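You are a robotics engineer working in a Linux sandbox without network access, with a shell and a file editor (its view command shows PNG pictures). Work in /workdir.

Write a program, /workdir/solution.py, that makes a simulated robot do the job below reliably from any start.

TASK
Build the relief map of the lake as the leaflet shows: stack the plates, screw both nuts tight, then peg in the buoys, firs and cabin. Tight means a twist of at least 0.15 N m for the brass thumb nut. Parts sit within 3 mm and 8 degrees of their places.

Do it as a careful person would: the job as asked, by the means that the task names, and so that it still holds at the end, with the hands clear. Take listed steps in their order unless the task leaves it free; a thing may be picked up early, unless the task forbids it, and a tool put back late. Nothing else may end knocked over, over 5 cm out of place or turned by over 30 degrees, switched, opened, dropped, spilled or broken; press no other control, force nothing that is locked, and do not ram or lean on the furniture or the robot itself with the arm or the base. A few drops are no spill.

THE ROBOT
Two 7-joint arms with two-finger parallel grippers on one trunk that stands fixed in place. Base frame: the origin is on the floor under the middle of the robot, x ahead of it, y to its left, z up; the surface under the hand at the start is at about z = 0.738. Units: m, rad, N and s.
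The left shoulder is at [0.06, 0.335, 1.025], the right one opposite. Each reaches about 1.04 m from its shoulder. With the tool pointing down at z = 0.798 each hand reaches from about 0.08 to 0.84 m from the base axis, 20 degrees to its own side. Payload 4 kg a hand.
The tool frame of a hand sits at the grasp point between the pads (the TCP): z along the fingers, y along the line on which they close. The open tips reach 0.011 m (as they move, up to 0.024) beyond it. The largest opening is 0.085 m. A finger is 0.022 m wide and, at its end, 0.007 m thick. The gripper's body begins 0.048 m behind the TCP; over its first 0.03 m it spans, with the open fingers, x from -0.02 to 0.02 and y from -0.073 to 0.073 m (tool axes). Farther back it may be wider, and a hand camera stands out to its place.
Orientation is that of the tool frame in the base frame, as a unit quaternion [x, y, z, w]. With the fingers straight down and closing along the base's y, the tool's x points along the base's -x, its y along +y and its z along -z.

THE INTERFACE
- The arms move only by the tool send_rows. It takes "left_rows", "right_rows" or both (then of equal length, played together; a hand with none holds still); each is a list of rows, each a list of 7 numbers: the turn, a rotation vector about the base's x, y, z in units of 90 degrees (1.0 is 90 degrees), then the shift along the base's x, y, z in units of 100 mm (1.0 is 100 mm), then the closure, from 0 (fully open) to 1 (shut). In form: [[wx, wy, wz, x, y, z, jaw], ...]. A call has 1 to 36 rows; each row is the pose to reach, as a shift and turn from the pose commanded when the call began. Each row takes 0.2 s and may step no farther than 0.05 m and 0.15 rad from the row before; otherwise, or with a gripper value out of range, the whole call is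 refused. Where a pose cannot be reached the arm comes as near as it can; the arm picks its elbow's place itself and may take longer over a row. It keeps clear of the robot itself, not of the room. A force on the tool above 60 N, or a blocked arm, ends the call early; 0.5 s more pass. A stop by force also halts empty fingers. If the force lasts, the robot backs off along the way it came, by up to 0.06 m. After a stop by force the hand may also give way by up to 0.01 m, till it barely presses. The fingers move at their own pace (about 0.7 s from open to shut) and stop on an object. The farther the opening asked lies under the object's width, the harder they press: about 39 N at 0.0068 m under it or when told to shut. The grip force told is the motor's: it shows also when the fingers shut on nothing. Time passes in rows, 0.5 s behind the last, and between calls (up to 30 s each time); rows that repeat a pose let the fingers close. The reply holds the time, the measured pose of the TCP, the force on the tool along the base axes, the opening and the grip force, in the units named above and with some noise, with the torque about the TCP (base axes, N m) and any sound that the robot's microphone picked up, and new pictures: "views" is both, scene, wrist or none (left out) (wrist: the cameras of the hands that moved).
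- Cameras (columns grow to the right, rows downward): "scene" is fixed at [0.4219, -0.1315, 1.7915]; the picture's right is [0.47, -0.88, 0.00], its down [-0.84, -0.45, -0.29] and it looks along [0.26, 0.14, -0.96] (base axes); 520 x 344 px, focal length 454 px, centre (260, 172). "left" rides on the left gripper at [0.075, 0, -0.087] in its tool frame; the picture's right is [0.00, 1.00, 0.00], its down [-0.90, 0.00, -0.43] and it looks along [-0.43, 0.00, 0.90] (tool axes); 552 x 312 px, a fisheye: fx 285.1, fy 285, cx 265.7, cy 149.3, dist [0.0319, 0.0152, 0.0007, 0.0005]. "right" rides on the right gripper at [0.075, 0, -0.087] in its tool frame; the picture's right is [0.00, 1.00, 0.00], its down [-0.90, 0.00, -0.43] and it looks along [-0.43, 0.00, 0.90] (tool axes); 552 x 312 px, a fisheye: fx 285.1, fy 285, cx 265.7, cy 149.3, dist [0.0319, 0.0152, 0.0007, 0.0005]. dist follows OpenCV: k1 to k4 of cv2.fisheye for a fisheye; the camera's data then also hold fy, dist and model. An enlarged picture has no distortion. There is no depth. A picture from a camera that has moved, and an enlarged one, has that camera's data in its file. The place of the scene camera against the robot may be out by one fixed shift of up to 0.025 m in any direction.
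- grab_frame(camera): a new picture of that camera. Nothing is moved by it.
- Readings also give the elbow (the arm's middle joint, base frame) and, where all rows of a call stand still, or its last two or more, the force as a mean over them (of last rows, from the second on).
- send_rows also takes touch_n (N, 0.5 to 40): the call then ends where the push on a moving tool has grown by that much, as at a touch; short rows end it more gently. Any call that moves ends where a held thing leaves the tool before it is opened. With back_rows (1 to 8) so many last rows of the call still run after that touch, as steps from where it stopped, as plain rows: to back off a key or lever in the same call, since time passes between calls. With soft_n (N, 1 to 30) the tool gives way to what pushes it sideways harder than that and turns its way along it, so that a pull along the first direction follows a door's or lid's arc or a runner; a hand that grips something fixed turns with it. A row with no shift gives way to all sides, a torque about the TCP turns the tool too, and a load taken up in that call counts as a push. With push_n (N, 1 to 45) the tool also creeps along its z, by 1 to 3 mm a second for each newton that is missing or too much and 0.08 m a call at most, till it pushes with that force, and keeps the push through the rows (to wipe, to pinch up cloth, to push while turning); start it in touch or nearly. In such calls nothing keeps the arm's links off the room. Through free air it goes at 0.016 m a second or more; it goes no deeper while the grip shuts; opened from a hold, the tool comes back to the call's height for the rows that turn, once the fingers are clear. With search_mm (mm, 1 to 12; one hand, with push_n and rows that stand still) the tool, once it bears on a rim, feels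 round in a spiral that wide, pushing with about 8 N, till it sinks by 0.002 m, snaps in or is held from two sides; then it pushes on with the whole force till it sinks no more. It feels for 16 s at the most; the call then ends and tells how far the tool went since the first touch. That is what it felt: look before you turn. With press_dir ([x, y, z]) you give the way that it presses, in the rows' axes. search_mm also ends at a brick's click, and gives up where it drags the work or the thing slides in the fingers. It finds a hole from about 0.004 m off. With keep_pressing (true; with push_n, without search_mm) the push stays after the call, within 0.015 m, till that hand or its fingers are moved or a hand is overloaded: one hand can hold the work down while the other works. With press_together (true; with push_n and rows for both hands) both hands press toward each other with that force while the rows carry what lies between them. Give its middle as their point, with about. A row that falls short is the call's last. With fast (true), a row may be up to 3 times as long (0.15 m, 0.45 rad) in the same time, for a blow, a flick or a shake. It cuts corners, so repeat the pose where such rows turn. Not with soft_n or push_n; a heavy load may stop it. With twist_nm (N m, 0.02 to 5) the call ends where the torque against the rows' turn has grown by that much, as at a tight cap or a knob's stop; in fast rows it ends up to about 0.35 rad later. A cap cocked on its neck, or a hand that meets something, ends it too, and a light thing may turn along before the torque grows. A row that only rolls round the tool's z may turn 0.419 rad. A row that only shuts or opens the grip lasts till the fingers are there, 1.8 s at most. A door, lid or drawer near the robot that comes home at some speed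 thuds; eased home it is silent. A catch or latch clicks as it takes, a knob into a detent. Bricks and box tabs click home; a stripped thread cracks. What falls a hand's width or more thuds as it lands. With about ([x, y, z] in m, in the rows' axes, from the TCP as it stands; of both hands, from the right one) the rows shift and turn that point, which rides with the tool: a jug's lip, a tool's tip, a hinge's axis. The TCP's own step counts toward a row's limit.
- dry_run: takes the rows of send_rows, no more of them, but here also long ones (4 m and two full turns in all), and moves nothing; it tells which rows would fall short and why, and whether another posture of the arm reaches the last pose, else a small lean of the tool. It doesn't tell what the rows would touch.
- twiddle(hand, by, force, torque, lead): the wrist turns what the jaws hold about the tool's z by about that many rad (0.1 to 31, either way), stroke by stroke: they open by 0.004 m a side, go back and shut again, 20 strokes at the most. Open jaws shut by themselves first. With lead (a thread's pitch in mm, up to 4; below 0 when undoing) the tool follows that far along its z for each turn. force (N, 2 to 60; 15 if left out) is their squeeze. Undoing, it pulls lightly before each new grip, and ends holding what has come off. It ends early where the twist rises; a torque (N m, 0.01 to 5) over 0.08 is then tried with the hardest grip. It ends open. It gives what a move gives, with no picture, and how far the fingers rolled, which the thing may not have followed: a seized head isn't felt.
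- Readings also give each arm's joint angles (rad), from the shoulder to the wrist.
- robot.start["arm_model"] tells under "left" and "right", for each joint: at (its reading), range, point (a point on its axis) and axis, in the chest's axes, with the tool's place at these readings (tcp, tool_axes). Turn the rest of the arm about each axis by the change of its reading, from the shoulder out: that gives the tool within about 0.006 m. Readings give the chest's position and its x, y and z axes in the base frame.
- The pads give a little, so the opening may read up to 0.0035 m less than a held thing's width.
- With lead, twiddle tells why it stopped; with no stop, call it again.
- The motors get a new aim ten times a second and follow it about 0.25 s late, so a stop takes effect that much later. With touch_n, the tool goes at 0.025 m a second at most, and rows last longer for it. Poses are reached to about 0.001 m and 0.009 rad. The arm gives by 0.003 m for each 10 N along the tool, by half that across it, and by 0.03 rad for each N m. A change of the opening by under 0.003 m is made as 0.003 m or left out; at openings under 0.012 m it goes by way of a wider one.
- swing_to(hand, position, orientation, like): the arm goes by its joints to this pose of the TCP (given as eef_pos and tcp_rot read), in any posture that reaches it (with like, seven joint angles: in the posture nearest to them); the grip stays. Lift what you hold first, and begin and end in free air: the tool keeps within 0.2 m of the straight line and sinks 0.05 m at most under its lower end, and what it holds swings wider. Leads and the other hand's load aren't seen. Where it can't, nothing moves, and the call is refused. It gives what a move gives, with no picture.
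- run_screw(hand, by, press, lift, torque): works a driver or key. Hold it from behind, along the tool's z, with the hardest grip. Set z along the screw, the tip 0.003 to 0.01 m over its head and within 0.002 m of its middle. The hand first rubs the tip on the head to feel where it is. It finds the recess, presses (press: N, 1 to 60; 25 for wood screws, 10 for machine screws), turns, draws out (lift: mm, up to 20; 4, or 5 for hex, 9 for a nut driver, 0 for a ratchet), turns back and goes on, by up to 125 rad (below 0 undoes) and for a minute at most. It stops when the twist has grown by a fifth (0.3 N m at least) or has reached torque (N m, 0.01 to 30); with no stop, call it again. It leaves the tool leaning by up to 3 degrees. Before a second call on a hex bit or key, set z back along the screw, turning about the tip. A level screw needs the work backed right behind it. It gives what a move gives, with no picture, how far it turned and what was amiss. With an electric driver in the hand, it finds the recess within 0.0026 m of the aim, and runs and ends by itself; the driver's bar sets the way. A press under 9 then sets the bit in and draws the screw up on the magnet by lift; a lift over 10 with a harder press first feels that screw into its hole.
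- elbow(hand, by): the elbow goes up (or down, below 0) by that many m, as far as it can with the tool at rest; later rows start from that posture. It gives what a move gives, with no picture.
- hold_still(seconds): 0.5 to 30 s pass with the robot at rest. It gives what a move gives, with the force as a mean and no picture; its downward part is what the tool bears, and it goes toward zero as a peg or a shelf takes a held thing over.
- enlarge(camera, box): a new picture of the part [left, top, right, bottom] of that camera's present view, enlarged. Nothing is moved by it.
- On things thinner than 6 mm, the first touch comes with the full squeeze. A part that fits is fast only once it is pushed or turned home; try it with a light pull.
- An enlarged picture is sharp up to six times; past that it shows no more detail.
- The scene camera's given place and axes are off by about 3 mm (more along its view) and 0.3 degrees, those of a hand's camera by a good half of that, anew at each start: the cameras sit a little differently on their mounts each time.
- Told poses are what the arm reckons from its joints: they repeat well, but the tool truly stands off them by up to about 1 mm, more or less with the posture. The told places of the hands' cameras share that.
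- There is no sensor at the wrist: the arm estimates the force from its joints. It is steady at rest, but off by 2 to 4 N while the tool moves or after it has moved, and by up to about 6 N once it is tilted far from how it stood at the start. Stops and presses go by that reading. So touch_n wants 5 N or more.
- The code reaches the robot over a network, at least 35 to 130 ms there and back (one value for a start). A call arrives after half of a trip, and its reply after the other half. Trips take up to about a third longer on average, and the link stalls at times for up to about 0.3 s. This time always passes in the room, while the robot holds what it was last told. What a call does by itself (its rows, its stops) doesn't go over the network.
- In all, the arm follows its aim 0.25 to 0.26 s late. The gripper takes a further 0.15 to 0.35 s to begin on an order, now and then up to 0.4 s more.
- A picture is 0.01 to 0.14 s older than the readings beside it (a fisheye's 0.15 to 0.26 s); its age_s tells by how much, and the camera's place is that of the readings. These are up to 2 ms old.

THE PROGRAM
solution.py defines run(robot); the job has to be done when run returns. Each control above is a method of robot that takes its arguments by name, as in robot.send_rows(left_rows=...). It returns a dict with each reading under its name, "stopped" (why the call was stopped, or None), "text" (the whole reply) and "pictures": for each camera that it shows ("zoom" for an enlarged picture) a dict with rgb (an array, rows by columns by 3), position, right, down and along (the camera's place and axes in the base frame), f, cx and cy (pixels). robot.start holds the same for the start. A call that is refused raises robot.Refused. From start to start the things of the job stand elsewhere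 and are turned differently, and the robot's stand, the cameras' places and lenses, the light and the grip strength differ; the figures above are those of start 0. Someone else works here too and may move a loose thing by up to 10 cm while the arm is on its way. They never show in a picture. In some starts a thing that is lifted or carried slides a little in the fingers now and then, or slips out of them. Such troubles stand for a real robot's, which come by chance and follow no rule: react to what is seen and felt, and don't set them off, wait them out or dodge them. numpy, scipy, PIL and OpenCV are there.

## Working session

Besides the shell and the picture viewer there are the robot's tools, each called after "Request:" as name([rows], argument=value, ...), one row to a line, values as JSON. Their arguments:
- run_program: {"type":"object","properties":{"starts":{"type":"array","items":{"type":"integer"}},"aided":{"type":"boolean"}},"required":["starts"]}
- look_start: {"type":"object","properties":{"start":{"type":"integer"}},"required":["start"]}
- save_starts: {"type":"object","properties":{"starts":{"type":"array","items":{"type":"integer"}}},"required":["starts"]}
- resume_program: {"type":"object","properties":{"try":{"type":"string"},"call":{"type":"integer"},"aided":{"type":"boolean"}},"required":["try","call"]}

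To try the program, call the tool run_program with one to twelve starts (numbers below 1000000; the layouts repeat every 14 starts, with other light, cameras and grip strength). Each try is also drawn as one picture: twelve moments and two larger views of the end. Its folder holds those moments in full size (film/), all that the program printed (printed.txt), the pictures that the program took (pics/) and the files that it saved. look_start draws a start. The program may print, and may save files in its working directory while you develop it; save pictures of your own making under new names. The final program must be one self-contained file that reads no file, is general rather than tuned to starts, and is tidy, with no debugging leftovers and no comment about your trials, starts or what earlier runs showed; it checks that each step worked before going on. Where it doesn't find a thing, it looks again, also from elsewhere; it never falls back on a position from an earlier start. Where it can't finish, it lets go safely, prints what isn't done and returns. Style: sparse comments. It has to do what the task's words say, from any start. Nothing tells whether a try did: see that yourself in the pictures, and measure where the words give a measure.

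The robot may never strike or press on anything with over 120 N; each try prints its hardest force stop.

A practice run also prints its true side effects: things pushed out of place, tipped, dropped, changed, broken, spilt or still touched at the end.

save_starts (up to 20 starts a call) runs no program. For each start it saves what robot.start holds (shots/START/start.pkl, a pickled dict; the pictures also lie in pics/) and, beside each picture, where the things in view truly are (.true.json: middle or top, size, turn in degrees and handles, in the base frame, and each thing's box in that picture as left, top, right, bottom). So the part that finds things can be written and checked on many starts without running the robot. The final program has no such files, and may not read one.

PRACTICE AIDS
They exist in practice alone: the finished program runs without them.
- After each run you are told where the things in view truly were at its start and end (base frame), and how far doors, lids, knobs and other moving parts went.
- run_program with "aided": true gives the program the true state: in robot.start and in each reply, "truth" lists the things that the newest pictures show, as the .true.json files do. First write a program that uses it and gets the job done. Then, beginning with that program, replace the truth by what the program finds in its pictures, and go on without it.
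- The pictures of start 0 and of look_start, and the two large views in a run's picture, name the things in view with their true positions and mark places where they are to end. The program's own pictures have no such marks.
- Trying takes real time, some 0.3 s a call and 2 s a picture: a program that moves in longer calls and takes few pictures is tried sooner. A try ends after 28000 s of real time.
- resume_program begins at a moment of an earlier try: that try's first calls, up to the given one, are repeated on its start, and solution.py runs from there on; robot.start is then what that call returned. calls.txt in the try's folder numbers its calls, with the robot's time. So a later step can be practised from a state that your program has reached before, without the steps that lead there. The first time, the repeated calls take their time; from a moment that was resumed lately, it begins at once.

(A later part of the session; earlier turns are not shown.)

```bash
cd /workdir && cat src/g_job.py | head -520
```

```text
LAST_TURN = 5.5


def words(kind):
    return kind + (" plate" if kind in PLATES else " buoy" if kind in BUOYS else "")


def hole_target(board, kind, holes):
    """A part in one of these holes, or near enough to drop the rest of the way."""
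    top = THICKNESS[board.kind]
    options = [(T, short * 0.25) for hole in holes for short in (0, 2.5)
               for T in twins(kind, pose((hole[0] * MM, hole[1] * MM, top - PIN + short * MM)))]
    return Target(board, *map(np.array, zip(*options)), entry=top)


class Job:
    def __init__(self, robot):
        readings = dict(robot.start)
        self.robot = robot
        self.arms = [Arm(robot, side, readings) for side in ("left", "right")]
        self.world = World(table=0.738)
        self.calibrated, self.tight = set(), set()
        self.setbacks, self.wound = Counter(), Counter()
        self.random = np.random.default_rng(0)

    def planner(self, thing=None, ignored=()):
        return Planner(self.world, self.arms, thing, ignored)

    # Moving and looking

    def rise(self, arm, path):
        safe = self.planner(arm.load and arm.load.thing).safe_height(arm, [arm.aim] + path)
        if arm.aim[2, 3] < safe - 5 * MM:
            arm.lift(safe - arm.aim[2, 3])
        return safe

    def travel(self, arm, goal, above=0.0):
        """Rises, and crosses over to stand at least so far above the goal."""
        safe = self.rise(arm, arm.route(goal))
        goal = arm.drawn_in(shifted(goal, max(safe - goal[2, 3], above) * UP))
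        try:
            arm.glide(arm.route(goal))
        except Trouble:
            if arm.readings["stopped"]:
                raise
            arm.lift(0.1)
            arm.swing(arm.aim)
            arm.move(goal)

    def park(self, arm):
        rest = pose((0.47, 0.46 * arm.sign, 1.03), tool_axes(0))
        if not close_to(arm.aim, rest, 0.01, 3 * DEG):
            self.travel(arm, rest)
            if abs(arm.joints - arm.postures(rest[None])).max() > 1.2:
                arm.swing(rest)

    def engage(self, arm):
        for other in self.arms:
            if other is not arm:
                self.park(other)

    def sweep(self, arm, side):
        """Pictures of one half of the table."""
        pictures = []
        arm.set_opening(FULL_OPENING, wait=False)
        for ahead, lean in ((0.56, 10), (0.75, 20), (0.45, -5)):
            station = pose((ahead, side * arm.sign, 1.07), tool_axes(0, lean * DEG))
            if arm in self.calibrated:
                self.travel(arm, station)
            else:
                arm.swing(station)
                arm.move(station)
                arm.calibrate()
                self.calibrated.add(arm)
            pictures += [arm.picture(-0.88, 0.06, -0.3), arm.picture(-0.06, 0.88, -0.3)]
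        views = [arm.view(picture) for picture in pictures]
        self.park(arm)
        return views

    def survey(self):
        """Finds everything, from further viewpoints if need be; gives what stays unseen."""
        views = []
        for side in (0.27, 0.14, 0.5):
            for arm in sorted(self.arms, key=lambda arm: arm.sign * arm.pose[1, 3]):
                views += self.sweep(arm, side)
            lost = self.world.update(views)
            if not lost:
                break
        return lost

    def look_twice(self, arm, tool, point, radius):
        """Views from either side, above a tool pose."""
        views = []
        for side in (0.03, -0.03):
            self.travel(arm, shifted(tool, side * tool[:3, 1] * [1, 1, 0]), 0.05)
            views.append(arm.look(point, radius))
        return views

    def inspect(self, arm, tool, thing):
        self.engage(arm)
        arm.set_opening(FULL_OPENING, wait=False)
        if thing.kind in PLATES:
            self.world.refine_board(thing, self.look_twice(arm, tool, thing.centre, 0.13))
        else:
            self.world.refine_part(thing, self.look_twice(arm, tool, thing.centre, 0.05))
        above = np.vstack(thing.bulk)[:, 2].min() - self.world.table
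        if abs(above) < 3.5 * MM:
            self.world.table += above / 2

    # Choosing

    def rack_holes(self, thing):
        rack = self.world.boards.get("rack")
        if rack is None or thing.kind not in PEGS:
            return []
        heights = cv2.dilate(self.world.heights(without=[thing]), disc(15))
        return [hole for hole in RACK_HOLES
                if self.world.grid.read(heights, apply(rack.pose, np.r_[hole, 0] * MM)) < rack.pose[2, 3] + 0.018]

    def table_poses(self, thing, rest, count):
        turns = [rot(z=degrees * DEG) @ rest for degrees in range(0, 360, 15)]
        return self.random.permutation(self.planner(thing).free_poses(turns))[:count]

    def parkings(self, part):
        """Anywhere that a part stands upright and out of the way; a peg stands safest in the rack."""
        holes = self.rack_holes(part)
        table = Target(None, self.table_poses(part, np.eye(3), 400), 2.0 * bool(holes))
        return [hole_target(self.world.boards["rack"], part.kind, holes), table] if holes else [table]

    def stations(self, thing):
        """Places where a thing can be put down, the way up that it is, to be gripped anew."""
        holes = self.rack_holes(thing) if thing.upright else []
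        poses = self.table_poses(thing, np.eye(3) if thing.upright else thing.pose[:3, :3], 200)
        return ([hole_target(self.world.boards["rack"], thing.kind, [hole]) for hole in holes]
                + [Target(None, twins(thing.kind, T), 2.0 * bool(holes)) for T in poses])

    def plan(self, thing, targets, ignored=()):
        planner = self.planner(thing, ignored)
        plan = planner.transfer(targets)
        if plan is None or plan.cost > 3.5:
            return planner.detour(targets, self.stations(thing), plan.cost - 0.3 if plan else np.inf) or plan
        return plan

    def make_room(self, thing, targets, waiting):
        """Gives a plan, after clearing away the parts that would spoil it."""
        plan = self.plan(thing, targets)
        if plan is None or plan.cost > 3:
            others = [part for part in self.world.loose if part not in (thing, *waiting)]
            ideal = self.plan(thing, targets, others)
            if ideal and (plan is None or (ideal.cost < plan.cost - 1.2 and not self.failures % 2)):
                for part in self.planner(thing).blockers(ideal, others):
                    self.clear_away(part, (thing, *waiting))
                plan = self.plan(thing, targets)
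        return plan

    # Taking and putting

    def take(self, thing, plan):
        arm, grip, tool = plan.arm, plan.grip, plan.source
        self.engage(arm)
        arm.set_opening(grip.width + SLACK, wait=False)
        self.travel(arm, tool, 0.04)
        arm.move(tool, 0.005, touch_n=12)
        view = arm.look(thing.centre, SHAPES[thing.kind].radius + 0.012)
        seen, quality = self.fit_near_hand(thing.kind, thing.pose, view, 0.05 * DEG)
        if quality < 0.4 or not close_to(seen, thing.pose, 3 * MM, 6 * DEG):
            raise Trouble(f"the {words(thing.kind)} has moved")
        if thing.kind not in PLATES:
            sideways = tool[:3, 1] * ((apply(seen, SHAPES[thing.kind].centre) - tool[:3, 3]) @ tool[:3, 1])
            if np.linalg.norm(sideways) > 0.5 * MM:
                arm.move(shifted(tool, sideways))
        hold = inverse(arm.pose) @ seen @ inverse(thing.pose) @ tool @ grip.hold
        arm.set_opening(0)
        if abs(arm.opening - grip.width) > 4.5 * MM:
            raise Trouble(f"the fingers missed the {words(thing.kind)}")
        if thing.kind not in PLATES:
            hold[1, 3] = 0
        arm.load = Grip(hold, arm.opening, thing=thing)

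    @staticmethod
    def fit_near_hand(kind, guess, view, swivel, doubt=1):
        """One view tells little about a small part's distance, so that is kept."""
        if kind in PLATES:
            return fit(SHAPES[kind], guess, [view], 5 * MM * doubt, np.repeat([3 * MM, 3 * DEG], 3) * doubt)
        ray, across = apply(guess, SHAPES[kind].centre) - view.eye, view.tool[:3, 1]
        ray /= np.linalg.norm(ray)
        spread = [2 * MM * doubt, MM, 0.05 * MM, 0.3 * DEG, swivel * doubt, 0.3 * DEG]
        return fit(SHAPES[kind], guess, [view], 3 * MM * doubt, spread, np.c_[np.cross(across, ray), across, ray])

    def check_hold(self, arm):
        """Sees how the load sits in the fingers; tells whether it has stayed as it was."""
        load, thing = arm.load, arm.load.thing
        thing.pose = arm.pose @ load.hold
        view = arm.look(thing.centre, SHAPES[thing.kind].radius + 0.012).behind(self.world.rings(thing.kind))
        swivel, quality = (0.1 if thing.kind == "nut" else 2) * DEG, 0
        for doubt in (1, 3):
            if quality < 0.8:
                seen, agreeing = self.fit_near_hand(thing.kind, view.tool @ load.hold, view, swivel, doubt)
                if agreeing > quality + 0.15:
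                    thing.pose, quality = seen, agreeing
        if quality < 0.35 or arm.opening < load.width - 4 * MM:
            raise Trouble(f"the {words(thing.kind)} has slipped")
        before, load.hold = load.hold, inverse(view.tool) @ thing.pose
        return close_to(before, load.hold, *((1.2 * MM, DEG) if thing.kind in PLATES else (1.5 * MM, 4 * DEG)))

    def haul(self, plate):
        arm, tool, _ = self.planner(plate).haul()
        self.inspect(arm, tool, plate)
        arm, tool, way = Planner(self.world, [arm], plate).haul()
        arm.set_opening(0, wait=False)
        self.travel(arm, tool, 0.04)
        arm.move(tool, 0.005, touch_n=12)
        arm.move(shifted(tool, way), 0.005, touch_n=15)
        self.rise(arm, [])
        raise Trouble(f"the {words(plate.kind)} had to be drawn nearer")

    def fetch(self, thing, targets, waiting=()):
        """Takes a thing up so that it can go to one of the targets, by way of other places if need be."""
        for _ in range(4):
            plan = self.make_room(thing, targets, waiting)
            if plan is None:
                break
            if thing.kind in PLATES and plan.target.board:
                self.measure_seat(plan)
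            self.inspect(plan.arm, plan.source, thing)
            plan = Planner(self.world, [plan.arm], thing).transfer([plan.target], limit=plan.cost + 1.5)
            if plan is None:
                continue
            self.take(thing, plan)
            if plan.target in targets:
                return plan
            self.put(plan)
        if thing.kind in PLATES:
            self.haul(thing)
        raise Trouble(f"there is no good grip on the {words(thing.kind)}")

    def measure_seat(self, plan):
        arm, load, goal = plan.arm, plan.arm.load, plan.goal
        self.engage(arm)
        if not load:
            arm.set_opening(FULL_OPENING, wait=False)
        views = self.look_twice(arm, goal @ inverse((load or plan.grip).hold), goal[:3, 3], 0.12)
        self.world.refine_board(plan.target.board, views, load.bulk if load else [])

    def bring(self, plan):
        """Carries the load over its place and takes a close look at both; a plate hides its place."""
        arm, load = plan.arm, plan.arm.load
        if plan.target.board and load.thing.kind not in PLATES:
            self.measure_seat(plan)
        else:
            self.travel(arm, plan.goal @ inverse(load.hold))
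        if not self.check_hold(arm):
            plan.choice = self.planner(load.thing).placing(arm, plan.target)
            if plan.choice is None:
                raise Trouble(f"the {words(load.thing.kind)} has slid too far")

    def hover(self, arm, place):
        """Brings the load to a pose and sees that it is there."""
        if arm.aim[2, 3] > (place @ inverse(arm.load.hold))[2, 3] + 8 * MM:
            self.travel(arm, place @ inverse(arm.load.hold), 0.01)
        for _ in range(3):
            arm.move(place @ inverse(arm.load.hold), 0.005, touch_n=12)
            if self.check_hold(arm):
                break

    def enter(self, plan, depth):
        """Lowers the load about so far into its seat, feeling round the place seen; gives the seated tool pose."""
        arm, target, load = plan.arm, plan.target, plan.arm.load
        rim = target.entry - target.poses[plan.choice, 2, 3]
        for offset in ((0, 0), (0, 0), (-1.3, 0), (1.3, 0), (0, 1.2), (0, -1.2), (-2.6, 0), (2.6, 0)):
            goal = shifted(plan.goal, rot(z=heading_of(plan.goal @ inverse(load.hold)))[:, :2] @ offset * MM)
            self.hover(arm, shifted(goal, (rim + 4 * MM) * UP))
            high, low = arm.aim, shifted(goal, max(rim - depth, 0) * UP)
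            if load.thing.kind in PLATES:
                entered = self.thread(arm, low)
            else:
                short = arm.press(low @ inverse(load.hold), 1.2 * MM, 10)
                entered = short < (4 if target.turning else 1.5) * MM and self.check_hold(arm)
            if entered:
                return goal @ inverse(load.hold)
            arm.move(high)
            self.check_hold(arm)
        raise Trouble(f"the {words(load.thing.kind)} does not go in")

    def thread(self, arm, low):
        """Lowers a plate down both posts, easing it over the step where stud meets post; tells whether it got there."""
        load, holes = arm.load, at_height(POSTS, 0) * MM
        for reach in (0.8 * MM, 1.1 * MM, 1.4 * MM, None):
            arm.press(low @ inverse(load.hold), 1.2 * MM, 9)
            self.check_hold(arm)
            short = np.max((apply(load.thing.pose, holes) - apply(low, holes))[:, 2])
            if reach is None or not 2.5 * MM < short < 8.5 * MM:
                return short <= 2.5 * MM
            level = shifted(low, short * UP) @ inverse(load.hold)
            arm.follow(line(arm.aim, level))
            arm.follow([shifted(turned(level, rot(z=6 * reach * np.sin(7 * phase)), low[:3, 3]),
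                                rot(z=phase) @ [reach * np.sin(5 * phase), 0, -0.7 * MM * phase])
                        for phase in np.linspace(0, np.pi, 36)], touch_n=14)

    def lay_down(self, arm, tool, doubt):
        self.travel(arm, tool)
        arm.move(shifted(tool, doubt * UP), 0.005, touch_n=12)
        arm.press(shifted(tool, -MM * UP), MM, 6)

    def release(self, arm):
        load = arm.load
        load.thing.pose = arm.pose @ load.hold
        arm.set_opening(load.width + RELEASE)
        arm.load = None
        arm.move(shifted(arm.aim, 0.05 * UP), 0.012)

    def put(self, plan):
        arm, target, thing = plan.arm, plan.target, plan.arm.load.thing
        self.bring(plan)
        if target.board:
            tool = self.enter(plan, (12 if thing.kind in PLATES else 6) * MM)
            if thing.kind in PLATES:
                arm.press(tool, 3 * MM, 12)
        else:
            self.lay_down(arm, plan.goal @ inverse(arm.load.hold), 4 * MM)
        self.release(arm)
        if target.board:
            thing.pose = shifted(plan.goal, (target.poses[0] - target.poses[plan.choice])[2, 3] * UP)

    # The steps

    def clear_away(self, part, waiting=()):
        self.put(self.fetch(part, self.parkings(part), waiting))

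    def in_the_way(self, plate):
        """The loose parts that lie on a plate or the base, or stand by them."""
        grid = self.world.grid
        image = np.zeros(grid.shape, np.float32)
        for solid in plate.bulk + self.world.boards["base"].bulk:
            grid.cover(image, solid)
        under, near = cv2.erode(image, disc(2)), cv2.dilate(image, disc(5))
        return [part for part in self.world.loose if grid.read(near if part.upright else under, np.vstack(part.bulk)).any()]

    def stack(self, name):
        world, base, plate = self.world, self.world.boards.get("base"), self.world.boards.get(name)
        if base is None or plate is None:
            raise Trouble(f"the base or the {words(name)} is not to be seen")
        for part in self.in_the_way(plate):
            self.clear_away(part)
        target = Target(base, inverse(base.pose) @ world.next_seat[None], entry=POST_TOP)
        plan = self.fetch(plate, [target])
        self.put(plan)
        self.inspect(plan.arm, shifted(plan.arm.aim, -0.05 * UP), plate)
        if not close_to(plate.pose, world.next_seat, 4 * MM, 2.5 * DEG):
            raise Trouble(f"the {words(plate.kind)} does not lie flat on the stack")
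        world.add_to_stack(plate)

    def handiest(self, kind, target):
        def cost(part):
            plan = self.planner(part).transfer([target])
            return -1 if target.holds(part, 4 * MM) else plan.cost if plan else 100 + self.random.random()

        parts = [part for part in self.world.loose if part.kind == kind]
        if not parts:
            raise Trouble(f"no {words(kind)} is to be seen")
        part = min(parts, key=cost)
        if not part.upright:
            self.clear_away(part)
        return part

    def look_at_seat(self, arm, tool, part):
        """Measures the stack, and a part that should be on it; tells whether the part is there."""
        self.engage(arm)
        arm.set_opening(FULL_OPENING, wait=False)
        views = self.look_twice(arm, tool, part.centre, 0.07)
        self.world.refine_board(self.world.top, views)
        return self.world.refine_seated(part, views)

    def peg(self, place):
        kind, plate, hole = place
        target = hole_target(self.world.boards[plate], kind, [hole])
        part = self.handiest(kind, target)
        if not target.holds(part, 4 * MM):
            plan = self.fetch(part, [target])
            self.put(plan)
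            if not self.look_at_seat(plan.arm, shifted(plan.arm.aim, -0.05 * UP), part) or not target.holds(part):
                raise Trouble(f"the {words(kind)} does not sit in its hole")
        self.world.fix(place, part)

    def start_nut(self, post, target):
        nut = self.handiest("nut", target)
        plan = self.fetch(nut, [target])
        arm = plan.arm
        self.bring(plan)
        tool = self.enter(plan, 4 * MM)
        stroke = self.planner(nut).stroke(arm, arm.aim, plan.goal[:3, 3], back=False)
        arm.follow(stroke, twist_nm=0.35)
        self.wound[post] = apart(stroke[0], arm.aim)[1]
        self.release(arm)
        if not self.look_at_seat(arm, tool, nut) or np.linalg.norm((nut.pose - plan.goal)[:2, 3]) > 2 * MM:
            raise Trouble("the nut is not on its post")
        self.world.fix(post, nut)

    def thread_left(self, post):
        """About how far the nut has yet to be turned."""
        return max(2 * np.pi * THREAD / PITCH - self.wound[post], 0)

    def find_nut(self, plan, post):
        """Looks at a nut on its post; gives the point on the plate under it."""
        nut = self.world.fitted[post]
        nut.pose[2, 3] = plan.goal[2, 3] + self.thread_left(post) * PITCH / (2 * np.pi)
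        if not self.look_at_seat(plan.arm, plan.goal @ inverse(plan.grip.hold), nut):
            raise Trouble("the nut is not to be seen on its post")
        return np.r_[nut.pose[:2, 3], plan.goal[2, 3]]

    def reach_nut(self, arm, tool):
        arm.set_opening(NUT + SLACK, wait=False)
        self.travel(arm, tool, 0.04)
        arm.move(tool, 0.005, touch_n=12)

    @staticmethod
    def turn_nut(arm, stroke, twist):
        """One stroke with the hardest grip, and back with open fingers; gives the angle and the grip's force."""
        arm.set_opening(0)
        if abs(arm.opening - NUT) > 3 * MM:
            raise Trouble("the fingers missed the nut")
        arm.follow(stroke, twist_nm=twist)
        angle, squeeze = apart(stroke[0], arm.aim)[1], arm.squeeze
        arm.set_opening(NUT + SLACK)
        arm.glide(stroke[np.argmin([apart(T, arm.aim)[1] for T in stroke])::-1])
        return angle, squeeze

    def run_down(self, plan, post):
        """Winds the nut down in long strokes, up to its last turn."""
        arm, foot = plan.arm, self.find_nut(plan, post)
        tool = pose(foot, plan.goal[:3, :3]) @ inverse(plan.grip.hold)
        stroke = self.planner(self.world.fitted[post]).stroke(arm, tool, foot)
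        self.reach_nut(arm, stroke[0])
        for _ in range(50):
            if self.thread_left(post) > LAST_TURN:
                self.wound[post] += self.turn_nut(arm, stroke, 0.35)[0]
        arm.lift(0.03)

    def tighten(self, plan, post):
        """Short rolls, lest the stack turn along, until the nut withstands the twist; tells whether it does."""
        arm, foot = plan.arm, self.find_nut(plan, post)
        tool = self.planner(self.world.fitted[post]).crown_grip(arm, heading_of(plan.goal @ inverse(plan.grip.hold)), foot)
        self.reach_nut(arm, tool)
        proofs = 0
        for _ in range(25):
            _, squeeze = self.turn_nut(arm, [turned(tool, rot(z=-0.04 * step), foot) for step in range(6)], 0.25)
            arm.move(tool @ pose(R=rot(z=-0.25)))
            proofs = proofs + 1 if arm.roll(0.5, max(TIGHT, 0.0055 * squeeze)) else 0
            arm.move(tool)
            if proofs == 3:
                break
        arm.lift(0.03)
        self.wound[post] += LAST_TURN
        return proofs == 3

    def screw(self, post):
        target = Target(self.world.boards["base"], twins("nut", pose(np.r_[post, 44] * MM)), entry=POST_TOP, turning=True)
        if post not in self.world.fitted:
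            self.start_nut(post, target)
        plan = self.planner(self.world.fitted[post]).transfer([target])
        if plan is None:
            raise Trouble("there is no way to turn the nut")
        if self.thread_left(post) > LAST_TURN:
            self.run_down(plan, post)
        tight = self.tighten(plan, post)
        self.find_nut(plan, post)
        if not (tight and target.holds(self.world.fitted[post])):
            raise Trouble("the nut is not tight")
        self.tight.add(post)

    # The whole job

    def steps_left(self):
        world = self.world
        return ([(f"stacking the {name} plate", self.stack, name) for name in PLATES if name not in world.stack]
                + [("tightening a nut", self.screw, post) for post in POSTS if post not in self.tight]
                + [(f"pegging a {words(place[0])} into the {place[1]} plate", self.peg, place)
                   for place in PLACES if place not in world.fitted])

    @property
    def failures(self):
        """How often the present step has gone wrong."""
        return self.setbacks[len(self.steps_left())]

    def recover(self):
        """Empties both hands and takes them clear."""
        for arm in self.arms:
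            if arm.load and arm.opening > arm.load.width - 4 * MM:
                self.lay_down(arm, self.planner(arm.load.thing).refuge(arm), 0.02)
                self.release(arm)
            arm.load = None
            arm.set_opening(arm.opening + RELEASE)
            self.rise(arm, [])

    def run(self):
        for _ in range(30):
            try:
                self.recover()
                self.survey()
                if not self.steps_left() or self.failures > 5:
                    return
                for _, step, what in self.steps_left():
                    step(what)
            except Exception as trouble:
                print("Looking again, as", trouble)
                self.setbacks[len(self.steps_left())] += 1
                if self.failures > 8:
                    return


def run(robot):
    job = Job(robot)
    job.run()
    print("Not done: " + ", ".join(text for text, _, _ in job.steps_left()) if job.steps_left() else "The map is built.")
```

```bash
cd /workdir && cat src/a_head.py src/b_kit.py src/e_arm.py
```

```text
"""Builds the lake relief map: plates, thumb nuts, buoys, firs and cabin."""
import copy
import itertools
from collections import Counter
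from dataclasses import dataclass
from functools import cache, cached_property

import cv2
import numpy as np
from numpy.linalg import inv as inverse
from scipy.ndimage import gaussian_filter1d, maximum_filter1d, uniform_filter1d
from scipy.spatial.distance import cdist
from scipy.spatial.transform import Rotation

MM = 0.001
DEG = np.pi / 180
UP = np.array([0.0, 0.0, 1.0])


class Trouble(Exception):
    """A step did not go as planned."""


# Poses are 4x4 matrices.

def pose(p=(0, 0, 0), R=np.eye(3)):
    T = np.eye(4)
    T[:3, :3], T[:3, 3] = R, p
    return T


def rot(x=0.0, y=0.0, z=0.0):
    return cv2.Rodrigues(np.array([x, y, z], float))[0]


def rotvec(R):
    return Rotation.from_matrix(R).as_rotvec()


def apply(T, points):
    return np.asarray(points, float) @ T[:3, :3].T + T[:3, 3]


def apply_each(poses, points):
    return points @ poses[:, :3, :3].transpose(0, 2, 1) + poses[:, None, :3, 3]


def shifted(T, by):
    return pose(T[:3, 3] + by, T[:3, :3])


def turned(T, R, about):
    return pose(about + R @ (T[:3, 3] - about), R @ T[:3, :3])


def apart(A, B):
    return np.linalg.norm(A[:3, 3] - B[:3, 3]), np.linalg.norm(rotvec(A[:3, :3] @ B[:3, :3].T))


def close_to(A, B, distance, angle):
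    shift, turn = apart(A, B)
    return shift < distance and turn < angle


def between(A, B, share):
    turn = rotvec(B[:3, :3] @ A[:3, :3].T)
    return pose(A[:3, 3] + share * (B[:3, 3] - A[:3, 3]), rot(*turn * share) @ A[:3, :3])


def yaw_of(T):
    return np.arctan2(T[1, 0], T[0, 0])


def tilt_of(T):
    return np.arccos(np.clip(T[2, 2], -1, 1))


def levelled(T):
    return pose(T[:3, 3], rot(z=yaw_of(T)))


def wrap(angle):
    return (angle + np.pi) % (2 * np.pi) - np.pi


def tool_axes(heading, lean=0.0):
    """Fingers down, camera on the side of heading; lean swings the fingers that way."""
    return rot(z=heading) @ rot(y=-lean) @ np.diag([1.0, -1.0, -1.0])


def circle(count):
    angle = np.arange(count) * 2 * np.pi / count
    return np.c_[np.cos(angle), np.sin(angle)]


def rectangle(half_x, half_y):
    return np.array([[1, 1], [-1, 1], [-1, -1], [1, -1]]) * [half_x, half_y]


def box(x, y, z):
    return np.array(list(itertools.product(x, y, z)), float)


def at_height(points, z):
    return np.c_[points, np.full(len(points), z)]


class Shape:
    """What shows of a part, given in mm: convex solids, and flat outlines with their colour inside or outside."""

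    def __init__(self, solids=(), lines=(), mirrors_below=-1):
        self.mirrors_below = mirrors_below * MM
        self.solids = [(points * MM, colours) for points, colours in solids]
        self.lines = [(points * MM, colours, sign) for points, colours, sign in lines]
        self.points = np.vstack([item[0] for item in self.solids + self.lines])
        self.centre = (self.points.min(0) + self.points.max(0)) / 2
        self.radius = np.linalg.norm(self.points - self.centre, axis=1).max()


def lathe(*profile):
    return np.vstack([at_height(circle(24) * radius, z) for radius, z in profile])


# The kit, in mm, with x along a board's length and z up from a part's foot.
PLATES = ("purple", "blue", "teal", "green")
BUOYS = ("white", "red", "yellow")
PEGS = BUOYS + ("fir",)
DARK = ("brown", "grey", "walnut")
SHORE_RADII = {
    "purple": [21.2, 20.9, 19.9, 18.6, 17.6, 16.6, 15.8, 15.2, 14.7, 14.3, 14.1, 13.9, 13.9, 14.0, 14.4, 14.9,
               15.7, 16.5, 17.7, 19.0, 20.1, 20.8, 20.9, 20.2, 19.3, 18.5, 18.2, 17.7, 17.2, 16.7, 16.0, 15.6,
               15.2, 15.0, 14.9, 14.9, 15.0, 15.2, 15.4, 15.7, 16.1, 16.4, 16.8, 17.2, 17.7, 18.5, 19.5, 20.6],
    "blue": [37.2, 37.6, 36.2, 33.9, 31.7, 30.0, 28.8, 27.8, 27.1, 26.6, 26.3, 26.2, 26.5, 26.9, 27.8, 29.0,
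             30.9, 33.3, 36.3, 39.9, 43.4, 45.7, 45.5, 42.9, 39.8, 37.9, 36.8, 35.2, 33.2, 31.2, 29.5, 28.2,
             27.1, 26.4, 25.9, 25.6, 25.6, 25.6, 25.8, 26.1, 26.5, 27.0, 27.5, 28.1, 28.9, 30.2, 32.2, 34.9],
    "teal": [54.3, 55.1, 52.9, 49.5, 46.1, 43.6, 41.7, 40.4, 39.5, 38.9, 38.5, 38.4, 38.8, 39.6, 40.9, 42.8,
             45.7, 49.5, 54.4, 60.1, 65.9, 69.8, 69.3, 64.6, 59.2, 56.4, 54.9, 52.5, 49.6, 46.8, 44.2, 42.3,
             40.7, 39.6, 38.8, 38.4, 38.3, 38.3, 38.6, 38.9, 39.3, 39.8, 40.4, 41.0, 41.9, 43.7, 46.7, 50.8],
    "green": [69.7, 71.9, 70.6, 67.1, 63.5, 60.4, 58.3, 56.9, 56.1, 55.6, 55.5, 55.7, 56.3, 57.5, 59.4, 62.2,
              66.2, 71.5, 78.1, 85.4, 91.6, 94.4, 91.6, 84.3, 77.7, 74.6, 72.5, 69.7, 66.1, 62.6, 59.5, 57.1,
              55.2, 53.9, 52.9, 52.3, 52.0, 51.9, 52.1, 52.3, 52.5, 52.9, 53.1, 53.5, 54.6, 56.5, 60.1, 65.0],
}
LAKE = np.array([10, -6])
SHORES = {name: circle(48) * np.array(radii)[:, None] + LAKE for name, radii in SHORE_RADII.items()}
POSTS = [(-85, -55), (85, 55)]
# The leaflet's places: part, plate, hole.
PLACES = [
    ("white", "purple", (-15.4, 8.8)),
    ("red", "blue", (-38.45, -6.0)),
    ("yellow", "blue", (54.55, -6.0)),
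    ("white", "teal", (54.0, -26.5)),
    ("red", "teal", (33.55, 34.6)),
    ("yellow", "teal", (-35.95, 40.0)),
    ("fir", "green", (53, 60)),
    ("fir", "green", (-88, 57)),
    ("fir", "green", (-90, -24)),
    ("cabin", "green", (82, -55)),
]
RACK_SLOT = (-42, 21)
RACK_HOLES = [(x, y) for x in (-84, -42, 0, 42, 84) for y in (-21, 21) if (x, y) != RACK_SLOT]
HALF_SIZE = {**{name: (100, 70) for name in PLATES}, "base": (100, 70), "rack": (104, 41)}
THICKNESS = {**{name: 8 * MM for name in PLATES}, "base": 12 * MM, "rack": 14 * MM}
POST_TOP = 52 * MM
PIN = 7 * MM
NUT = 21 * MM
PITCH = 1 * MM
THREAD = 5.6 * MM
TIGHT = 0.152
COUNTS = {"white": 2, "red": 2, "yellow": 2, "fir": 3, "cabin": 1, "nut": 2}


def plate_shape(name):
    lines = [(rectangle(100, 70), 1), (SHORES[name], -1)] + [(circle(24) * 3.62 + post, -1) for post in POSTS]
    for part, plate, place in PLACES:
        if plate == name:
            edge = rectangle(5.4, 3.4) if part == "cabin" else circle(24) * (5.25 if part in BUOYS else 2.83)
            lines.append((edge + place, -1))
    return Shape(lines=[(at_height(points, 8), (name,), sign) for points, sign in lines])


def buoy_shape(name):
    colours = ("white", "grey") if name == "white" else (name,)
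    return Shape([(lathe((5.97, 7), (5.97, 20), (3, 26)), colours),
                  (lathe((3, 26), (3.97, 31), (2, 34)), colours)])


def plate_bulk(name):
    rays = circle(48)
    edge = LAKE + rays * np.min((np.array([100, 70]) - np.sign(rays) * LAKE) / (abs(rays) + 1e-9), 1, keepdims=True)
    for corner in rectangle(100, 70):
        edge[np.argmin(np.linalg.norm(edge - corner, axis=1))] = corner
    wedges = [np.r_[SHORES[name][[i - 1, i]], edge[[i - 1, i]]] for i in range(48)]
    return [np.r_[at_height(wedge, 0), at_height(wedge, 8)] * MM for wedge in wedges]


SHAPES = {
    **{name: plate_shape(name) for name in PLATES},
    **{name: buoy_shape(name) for name in BUOYS},
    "fir": Shape([(lathe((7.96, 7), (7.96, 15), (6, 18)), ("fir",)),
                  (lathe((7, 18), (4, 26)), ("fir",)), (lathe((5, 26), (0.3, 38)), ("fir",))]),
    "cabin": Shape([(np.r_[box((-11.9, 11.9), (-8.8, 8.8), [20]), box((-11.9, 11.9), [0], [27])], ("red",)),
                    (box((-11, 11), (-8, 8), (7, 20)), DARK)]),
    "nut": Shape([(lathe((10.7, 2), (10.7, 10), (10.45, 14)), ("brass", "knurl"))], mirrors_below=9),
    "base": Shape([(box((-99.9, 99.9), (-69.9, 69.9), (0.3, 11.7)), DARK)],
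                  [(at_height(rectangle(30, 24) + LAKE, 12), ("patch", "purple"), 1)]),
    "posts": Shape([(lathe((2.9, 45), (2.9, 50.7), (1.9, 51.7)) + [*post, 0], ("brass", "knurl")) for post in POSTS]),
    "rack": Shape(lines=[(at_height(circle(24) * 3 + hole, 14), ("wood",), -1) for hole in RACK_HOLES]
                  + [(at_height(rectangle(5.65, 3.65) + RACK_SLOT, 14), ("wood",), -1)]),
    "leaflet": Shape(lines=[(np.array([[-210, 0, 0], [210, 0, 0], [210, 148, 257], [-210, 148, 257]]),
                             ("white", "grey"), 1)]),
}
# The room that a thing takes, as convex solids.
BULK = {
    **{name: plate_bulk(name) for name in PLATES},
    **{name: [points for points, _ in SHAPES[name].solids] + [lathe((1.7, 0), (2.5, 0.8), (2.5, 7)) * MM]
       for name in PEGS},
    "cabin": [points for points, _ in SHAPES["cabin"].solids] + [box((-5, 5), (-3, 3), (0, 7)) * MM],
    "nut": [SHAPES["nut"].points, lathe((7, 0), (7, 2)) * MM],
    "base": [box((-100, 100), (-70, 70), (0, 12)) * MM] + [(lathe((3, 12), (3, 52)) + [*post, 0]) * MM for post in POSTS],
    "rack": [box((-104, 104), (-41, 41), (0, 14)) * MM],
    "leaflet": [box((-212, 212), (z * 0.577, 290), (z, z + 10)) * MM for z in range(0, 260, 10)],
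}
# How a part can come to rest: turns about its x and y, in degrees.
RESTS = {**{name: [(0, 0), (0, 90)] for name in BUOYS}, "fir": [(0, 0), (0, 90), (0, 105)],
         "cabin": [(0, 0), (86, 0), (0, 86), (144, 0)], "nut": [(0, 0), (0, 90)]}
# Where a part may be gripped: between which heights, and its widths by its turn in the hand.
GRIP_BANDS = {**{name: (7, 20, {0: 12}) for name in BUOYS}, "fir": (7, 15, {0: 16}),
              "cabin": (7, 20, {0: 16, 90: 22}), "nut": (2, 14, {0: 21})}


# The hand, in the tool frame.
FULL_OPENING = 85.3 * MM


def tip_depth(opening):
    return (24.4 - 57.15 + np.sqrt(57.15 ** 2 - (opening / MM / 2 - 5.5) ** 2)) * MM


def pads(opening):
    gap, tip = opening / MM / 2, tip_depth(opening) / MM
    corner = circle(24)[:7] * 5 + [6, tip - 5]
    profile = np.r_[corner, corner * [-1, 1], [[11, tip - 38], [-11, tip - 38]]]
    return [np.array([[x, side * y, z] for x, z in profile for y in (gap, gap + 6.5)]) for side in (1, -1)]


def finger_boxes(opening):
    gap, tip = opening / MM / 2, tip_depth(opening) / MM
    return [(x, (side * (gap + inner), side * (gap + outer)), (tip - back, tip - front))
            for x, inner, outer, back, front in (((-11, 11), 0, 7, 38, 0), ((-7.5, 7.5), 7, 13.5, 45, 6.5),
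                                                 ((-14, 14), 0, 34, 60, 41)) for side in (1, -1)]


BODY_BOXES = [
    ((-20, 20), (-72, 72), (-85, -40)),
    ((-55, 38), (-38, 38), (-120, -81)),
    ((62, 96), (-15, 15), (-115, -83)),
    ((-38, 81), (-47, 47), (-162, -140)),
    ((-45, 45), (-45, 45), (-260, -162)),
    ((-50, 50), (-70, 70), (-360, -260)),
]


UPPER_ARM, FOREARM, HAND_LENGTH = 0.4208, 0.3143, 0.3095


def heading_of(T):
    return np.arctan2(T[..., 0, 1], -T[..., 1, 1])


def wrist_of(T):
    return T[..., :3, 3] - HAND_LENGTH * T[..., :3, 2]


def eased(steps):
    """Shares of a way that is so many full steps long, with a soft start and end."""
    rising = np.arange(1, int(steps) + 5)
    pace = np.minimum(np.minimum(rising, rising[::-1]), 4)
    return np.cumsum(pace) / pace.sum()


def line(start, goal, step=0.04):
    shift, turn = apart(start, goal)
    return [between(start, goal, share) for share in eased(max(shift / step, turn / 0.13))]


class Arm:
    def __init__(self, robot, side, readings):
        self.robot, self.side, self.readings = robot, side, readings
        self.sign = 1 if side == "left" else -1
        self.shoulder = np.array([0.06, 0.335 * self.sign, 1.025])
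        self.lens = robot.start["pictures"][side]
        self.told_mount = self.mount = inverse(self.pose) @ camera_pose(self.lens)
        self.balance = np.zeros(3)
        self.aim, self.jaw = self.pose, 0.0
        self.load = None

    @property
    def pose(self):
        turn = Rotation.from_quat(self.readings[self.side + "_tcp_rot"])
        return pose(self.readings[self.side + "_eef_pos"], turn.as_matrix())

    @property
    def opening(self):
        return self.readings[self.side + "_gripper_width"]

    @property
    def squeeze(self):
        return self.readings[self.side + "_grasp_force"]

    @property
    def joints(self):
        return np.array(self.readings[self.side + "_joint angles"])

    def call(self, control, **arguments):
        try:
            reply = getattr(self.robot, control)(**arguments)
        except self.robot.Refused as refusal:
            raise Trouble(f"{control} was refused: {refusal}") from refusal
        self.readings.update(reply)
        return reply

    def postures(self, poses):
        """Joint angles, with the elbow up, for an array of tool poses."""
        x, y, z = (wrist_of(poses) - self.shoulder).T
        span = np.sqrt(x * x + y * y + z * z)
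        swing = np.arctan2(y, x)
        bend = np.arccos(np.clip((span ** 2 - UPPER_ARM ** 2 - FOREARM ** 2) / (2 * UPPER_ARM * FOREARM), -1, 1))
        dip = np.arccos(z / span) - np.arctan2(FOREARM * np.sin(bend), UPPER_ARM + FOREARM * np.cos(bend))
        ahead, left, up = poses[:, :3, :3].transpose(1, 2, 0)
        out, side = np.cos(swing) * ahead + np.sin(swing) * left, np.cos(swing) * left - np.sin(swing) * ahead
        pitch = dip + bend
        under, along = np.cos(pitch) * out - np.sin(pitch) * up, np.sin(pitch) * out + np.cos(pitch) * up
        way = np.where(under[2] < 0, -1, 1)
        twist = np.arctan2(way * side[2], way * under[2])
        roll = np.arctan2(-way * along[1], way * along[0])
        flex = way * np.arccos(np.clip(along[2], -1, 1))
        return np.c_[-self.sign * swing, dip, 0 * dip, bend, self.sign * twist, flex, self.sign * roll]

    def strain(self, poses):
        """How awkward each tool pose is; infinite where it is out of reach."""
        swing, _, _, bend, twist, flex, roll = self.postures(poses).T
        within = ((bend > 0.36) & (bend < 2.42) & (abs(flex) < 1.93) & (abs(roll) < 2.7) & (abs(swing) < 1.1)
                  & (self.sign * wrist_of(poses)[:, 1] > -0.2) & (self.sign * poses[:, 1, 3] > -0.22))
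        straight_wrist = np.maximum(0.35 - abs(flex), 0) * (1 + 2 * abs(twist))
        return np.where(within, 2 * np.maximum(0.75 - bend, 0) + 0.08 * roll ** 2 + straight_wrist, np.inf)

    def drawn_in(self, T):
        """The pose, moved towards the shoulder as far as it lies beyond the arm's length."""
        way = wrist_of(T) - self.shoulder
        return shifted(T, way * [1, 1, 0] * min(np.sqrt(0.725 ** 2 - way[2] ** 2) / np.hypot(*way[:2]) - 1, 0))

    def follow(self, path, **options):
        """Sends the poses as rows; gives why the move was stopped, or None."""
        while path:
            rows = []
            for T in path[:36]:
                turn = rotvec(T[:3, :3] @ self.aim[:3, :3].T)
                rows.append([*turn / (np.pi / 2), *(T[:3, 3] - self.aim[:3, 3]) * 10, self.jaw])
                if np.linalg.norm(turn) > 2.9:
                    break
            stopped = self.call("send_rows", **{self.side + "_rows": np.array(rows).tolist()}, **options)["stopped"]
            if stopped:
                self.aim = self.pose
                return stopped
            self.aim, path = path[len(rows) - 1], path[len(rows):]
        return None

    def glide(self, path, **options):
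        """A move through free air, which has to end at its last pose."""
        stopped = self.follow(path + path[-1:] * 3, **options)
        if stopped or not close_to(self.pose, self.aim, 3 * MM, 1.5 * DEG):
            raise Trouble(f"the {self.side} hand did not arrive: {stopped or 'out of reach'}")
        # The readings scatter round the commanded pose.
        self.aim = between(self.aim, self.pose, 0.2)

    def move(self, goal, step=0.04, **options):
        self.glide(line(self.aim, goal, step), **options)

    def press(self, goal, step, force):
        """A slow move that may end at a touch; gives how far above the goal it ended."""
        self.follow(line(self.aim, goal, step) + [goal], touch_n=force)
        return self.pose[2, 3] - goal[2, 3]

    def lift(self, height):
        """Goes up as far as the arm allows."""
        goal = self.drawn_in(shifted(self.aim, height * UP))
        stopped = self.follow(line(self.aim, goal, 0.02) + [goal])
        if stopped:
            raise Trouble(f"the {self.side} arm was stopped: {stopped}")

    def roll(self, angle, torque):
        """Rolls what is between the open fingers clockwise; tells whether it withstood the torque."""
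        stopped = self.call("twiddle", hand=self.side, by=angle, torque=torque)["stopped"]
        self.aim = self.pose
        return "torque asked" in (stopped or "")

    def swing(self, goal):
        stopped = self.call("swing_to", hand=self.side, position=goal[:3, 3].tolist(),
                            orientation=Rotation.from_matrix(goal[:3, :3]).as_quat().tolist(),
                            like=self.postures(goal[None])[0].tolist())["stopped"]
        self.aim = self.pose
        if stopped:
            raise Trouble(f"the {self.side} arm was stopped: {stopped}")

    def set_opening(self, opening, wait=True):
        self.jaw = max(1 - opening / FULL_OPENING, 0.0)
        if wait:
            self.follow([self.aim] * 2)

    def route(self, goal):
        """Poses that lead over to the goal, turning the way that the wrist allows."""
        ends = np.array([self.aim, goal])
        points = np.c_[wrist_of(ends)[:, :2], ends[:, 2, 3]]
        swings = np.arctan2(points[:, 1] - self.shoulder[1], points[:, 0] - self.shoulder[0])
        headings = swings + wrap(heading_of(ends) - swings)
        leans = [rot(z=-heading) @ T[:3, :3] for heading, T in zip(headings, ends)]
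        lean, turn, shift = rotvec(leans[1] @ leans[0].T), headings[1] - headings[0], points[1] - points[0]
        angle = np.hypot(np.linalg.norm(lean), turn)
        sweep = HAND_LENGTH * (np.linalg.norm(lean) + abs(turn) * np.linalg.norm(ends[:, :2, 2], axis=1).max())
        path = []
        for share in eased(max((np.linalg.norm(shift) + sweep) / 0.04, angle / 0.12)):
            R = rot(z=headings[0] + share * turn) @ rot(*lean * share) @ leans[0]
            path.append(pose(points[0] + share * shift + HAND_LENGTH * R[:, 2] * [1, 1, 0], R))
        return path

    def picture(self, left, right, row):
        """An enlarged square picture; its sides and middle row are given as tangents."""
        lens = self.lens
        matrix = np.array([[lens["f"], 0, lens["cx"]], [0, lens["fy"], lens["cy"]], [0, 0, 1]])
        ends = cv2.fisheye.distortPoints(np.array([[[left, row], [right, row]]]), matrix, np.array(lens["dist"]))[0]
        height, width = lens["rgb"].shape[:2]
        middle = np.clip(ends[:, 1].mean(), 5, height - 5)
        frame = [np.clip(ends[0, 0], 0, width - 40), middle - 4, np.clip(ends[1, 0], 40, width), middle + 4]
        return self.call("enlarge", camera=self.side, box=[float(edge) for edge in frame])["pictures"]["zoom"]

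    def view(self, picture):
        tool = camera_pose(picture) @ inverse(self.told_mount)
        hand = [apply(tool, box(*sides) * MM) for sides in finger_boxes(self.opening) + BODY_BOXES[:1]]
        return View(picture, tool, self.mount, self.balance, hand)

    def look(self, point, radius):
        x, y, depth = apply(inverse(self.pose @ self.mount), point)
        depth = max(depth, 0.08)
        left, right = np.clip([(x - radius) / depth, (x + radius) / depth], -1, 1)
        return self.view(self.picture(left, right, np.clip(y / depth, -0.6, 0.6)))

    def calibrate(self):
        """Takes the white balance from the table, and the camera's true place from the open fingers."""
        picture = self.picture(-0.65, 0.65, 0.3)
        self.balance = white_balance(self.view(picture))
        tool = camera_pose(picture) @ inverse(self.told_mount)
        shape = Shape([(points, DARK + ("patch",)) for points in pads(FULL_OPENING)])
        hand = [apply(tool, box(*sides) * MM) for sides in finger_boxes(FULL_OPENING)[2:] + BODY_BOXES[:1]]
        mount = self.mount
        for reach in (5 * MM, 1.5 * MM):
            seen, quality = fit(shape, tool, [View(picture, tool, mount, self.balance, hand)], reach,
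                                [3 * MM] * 3 + [0.05 * DEG] * 3)
            mount = inverse(seen) @ tool @ mount
        self.mount = mount
        return quality
```

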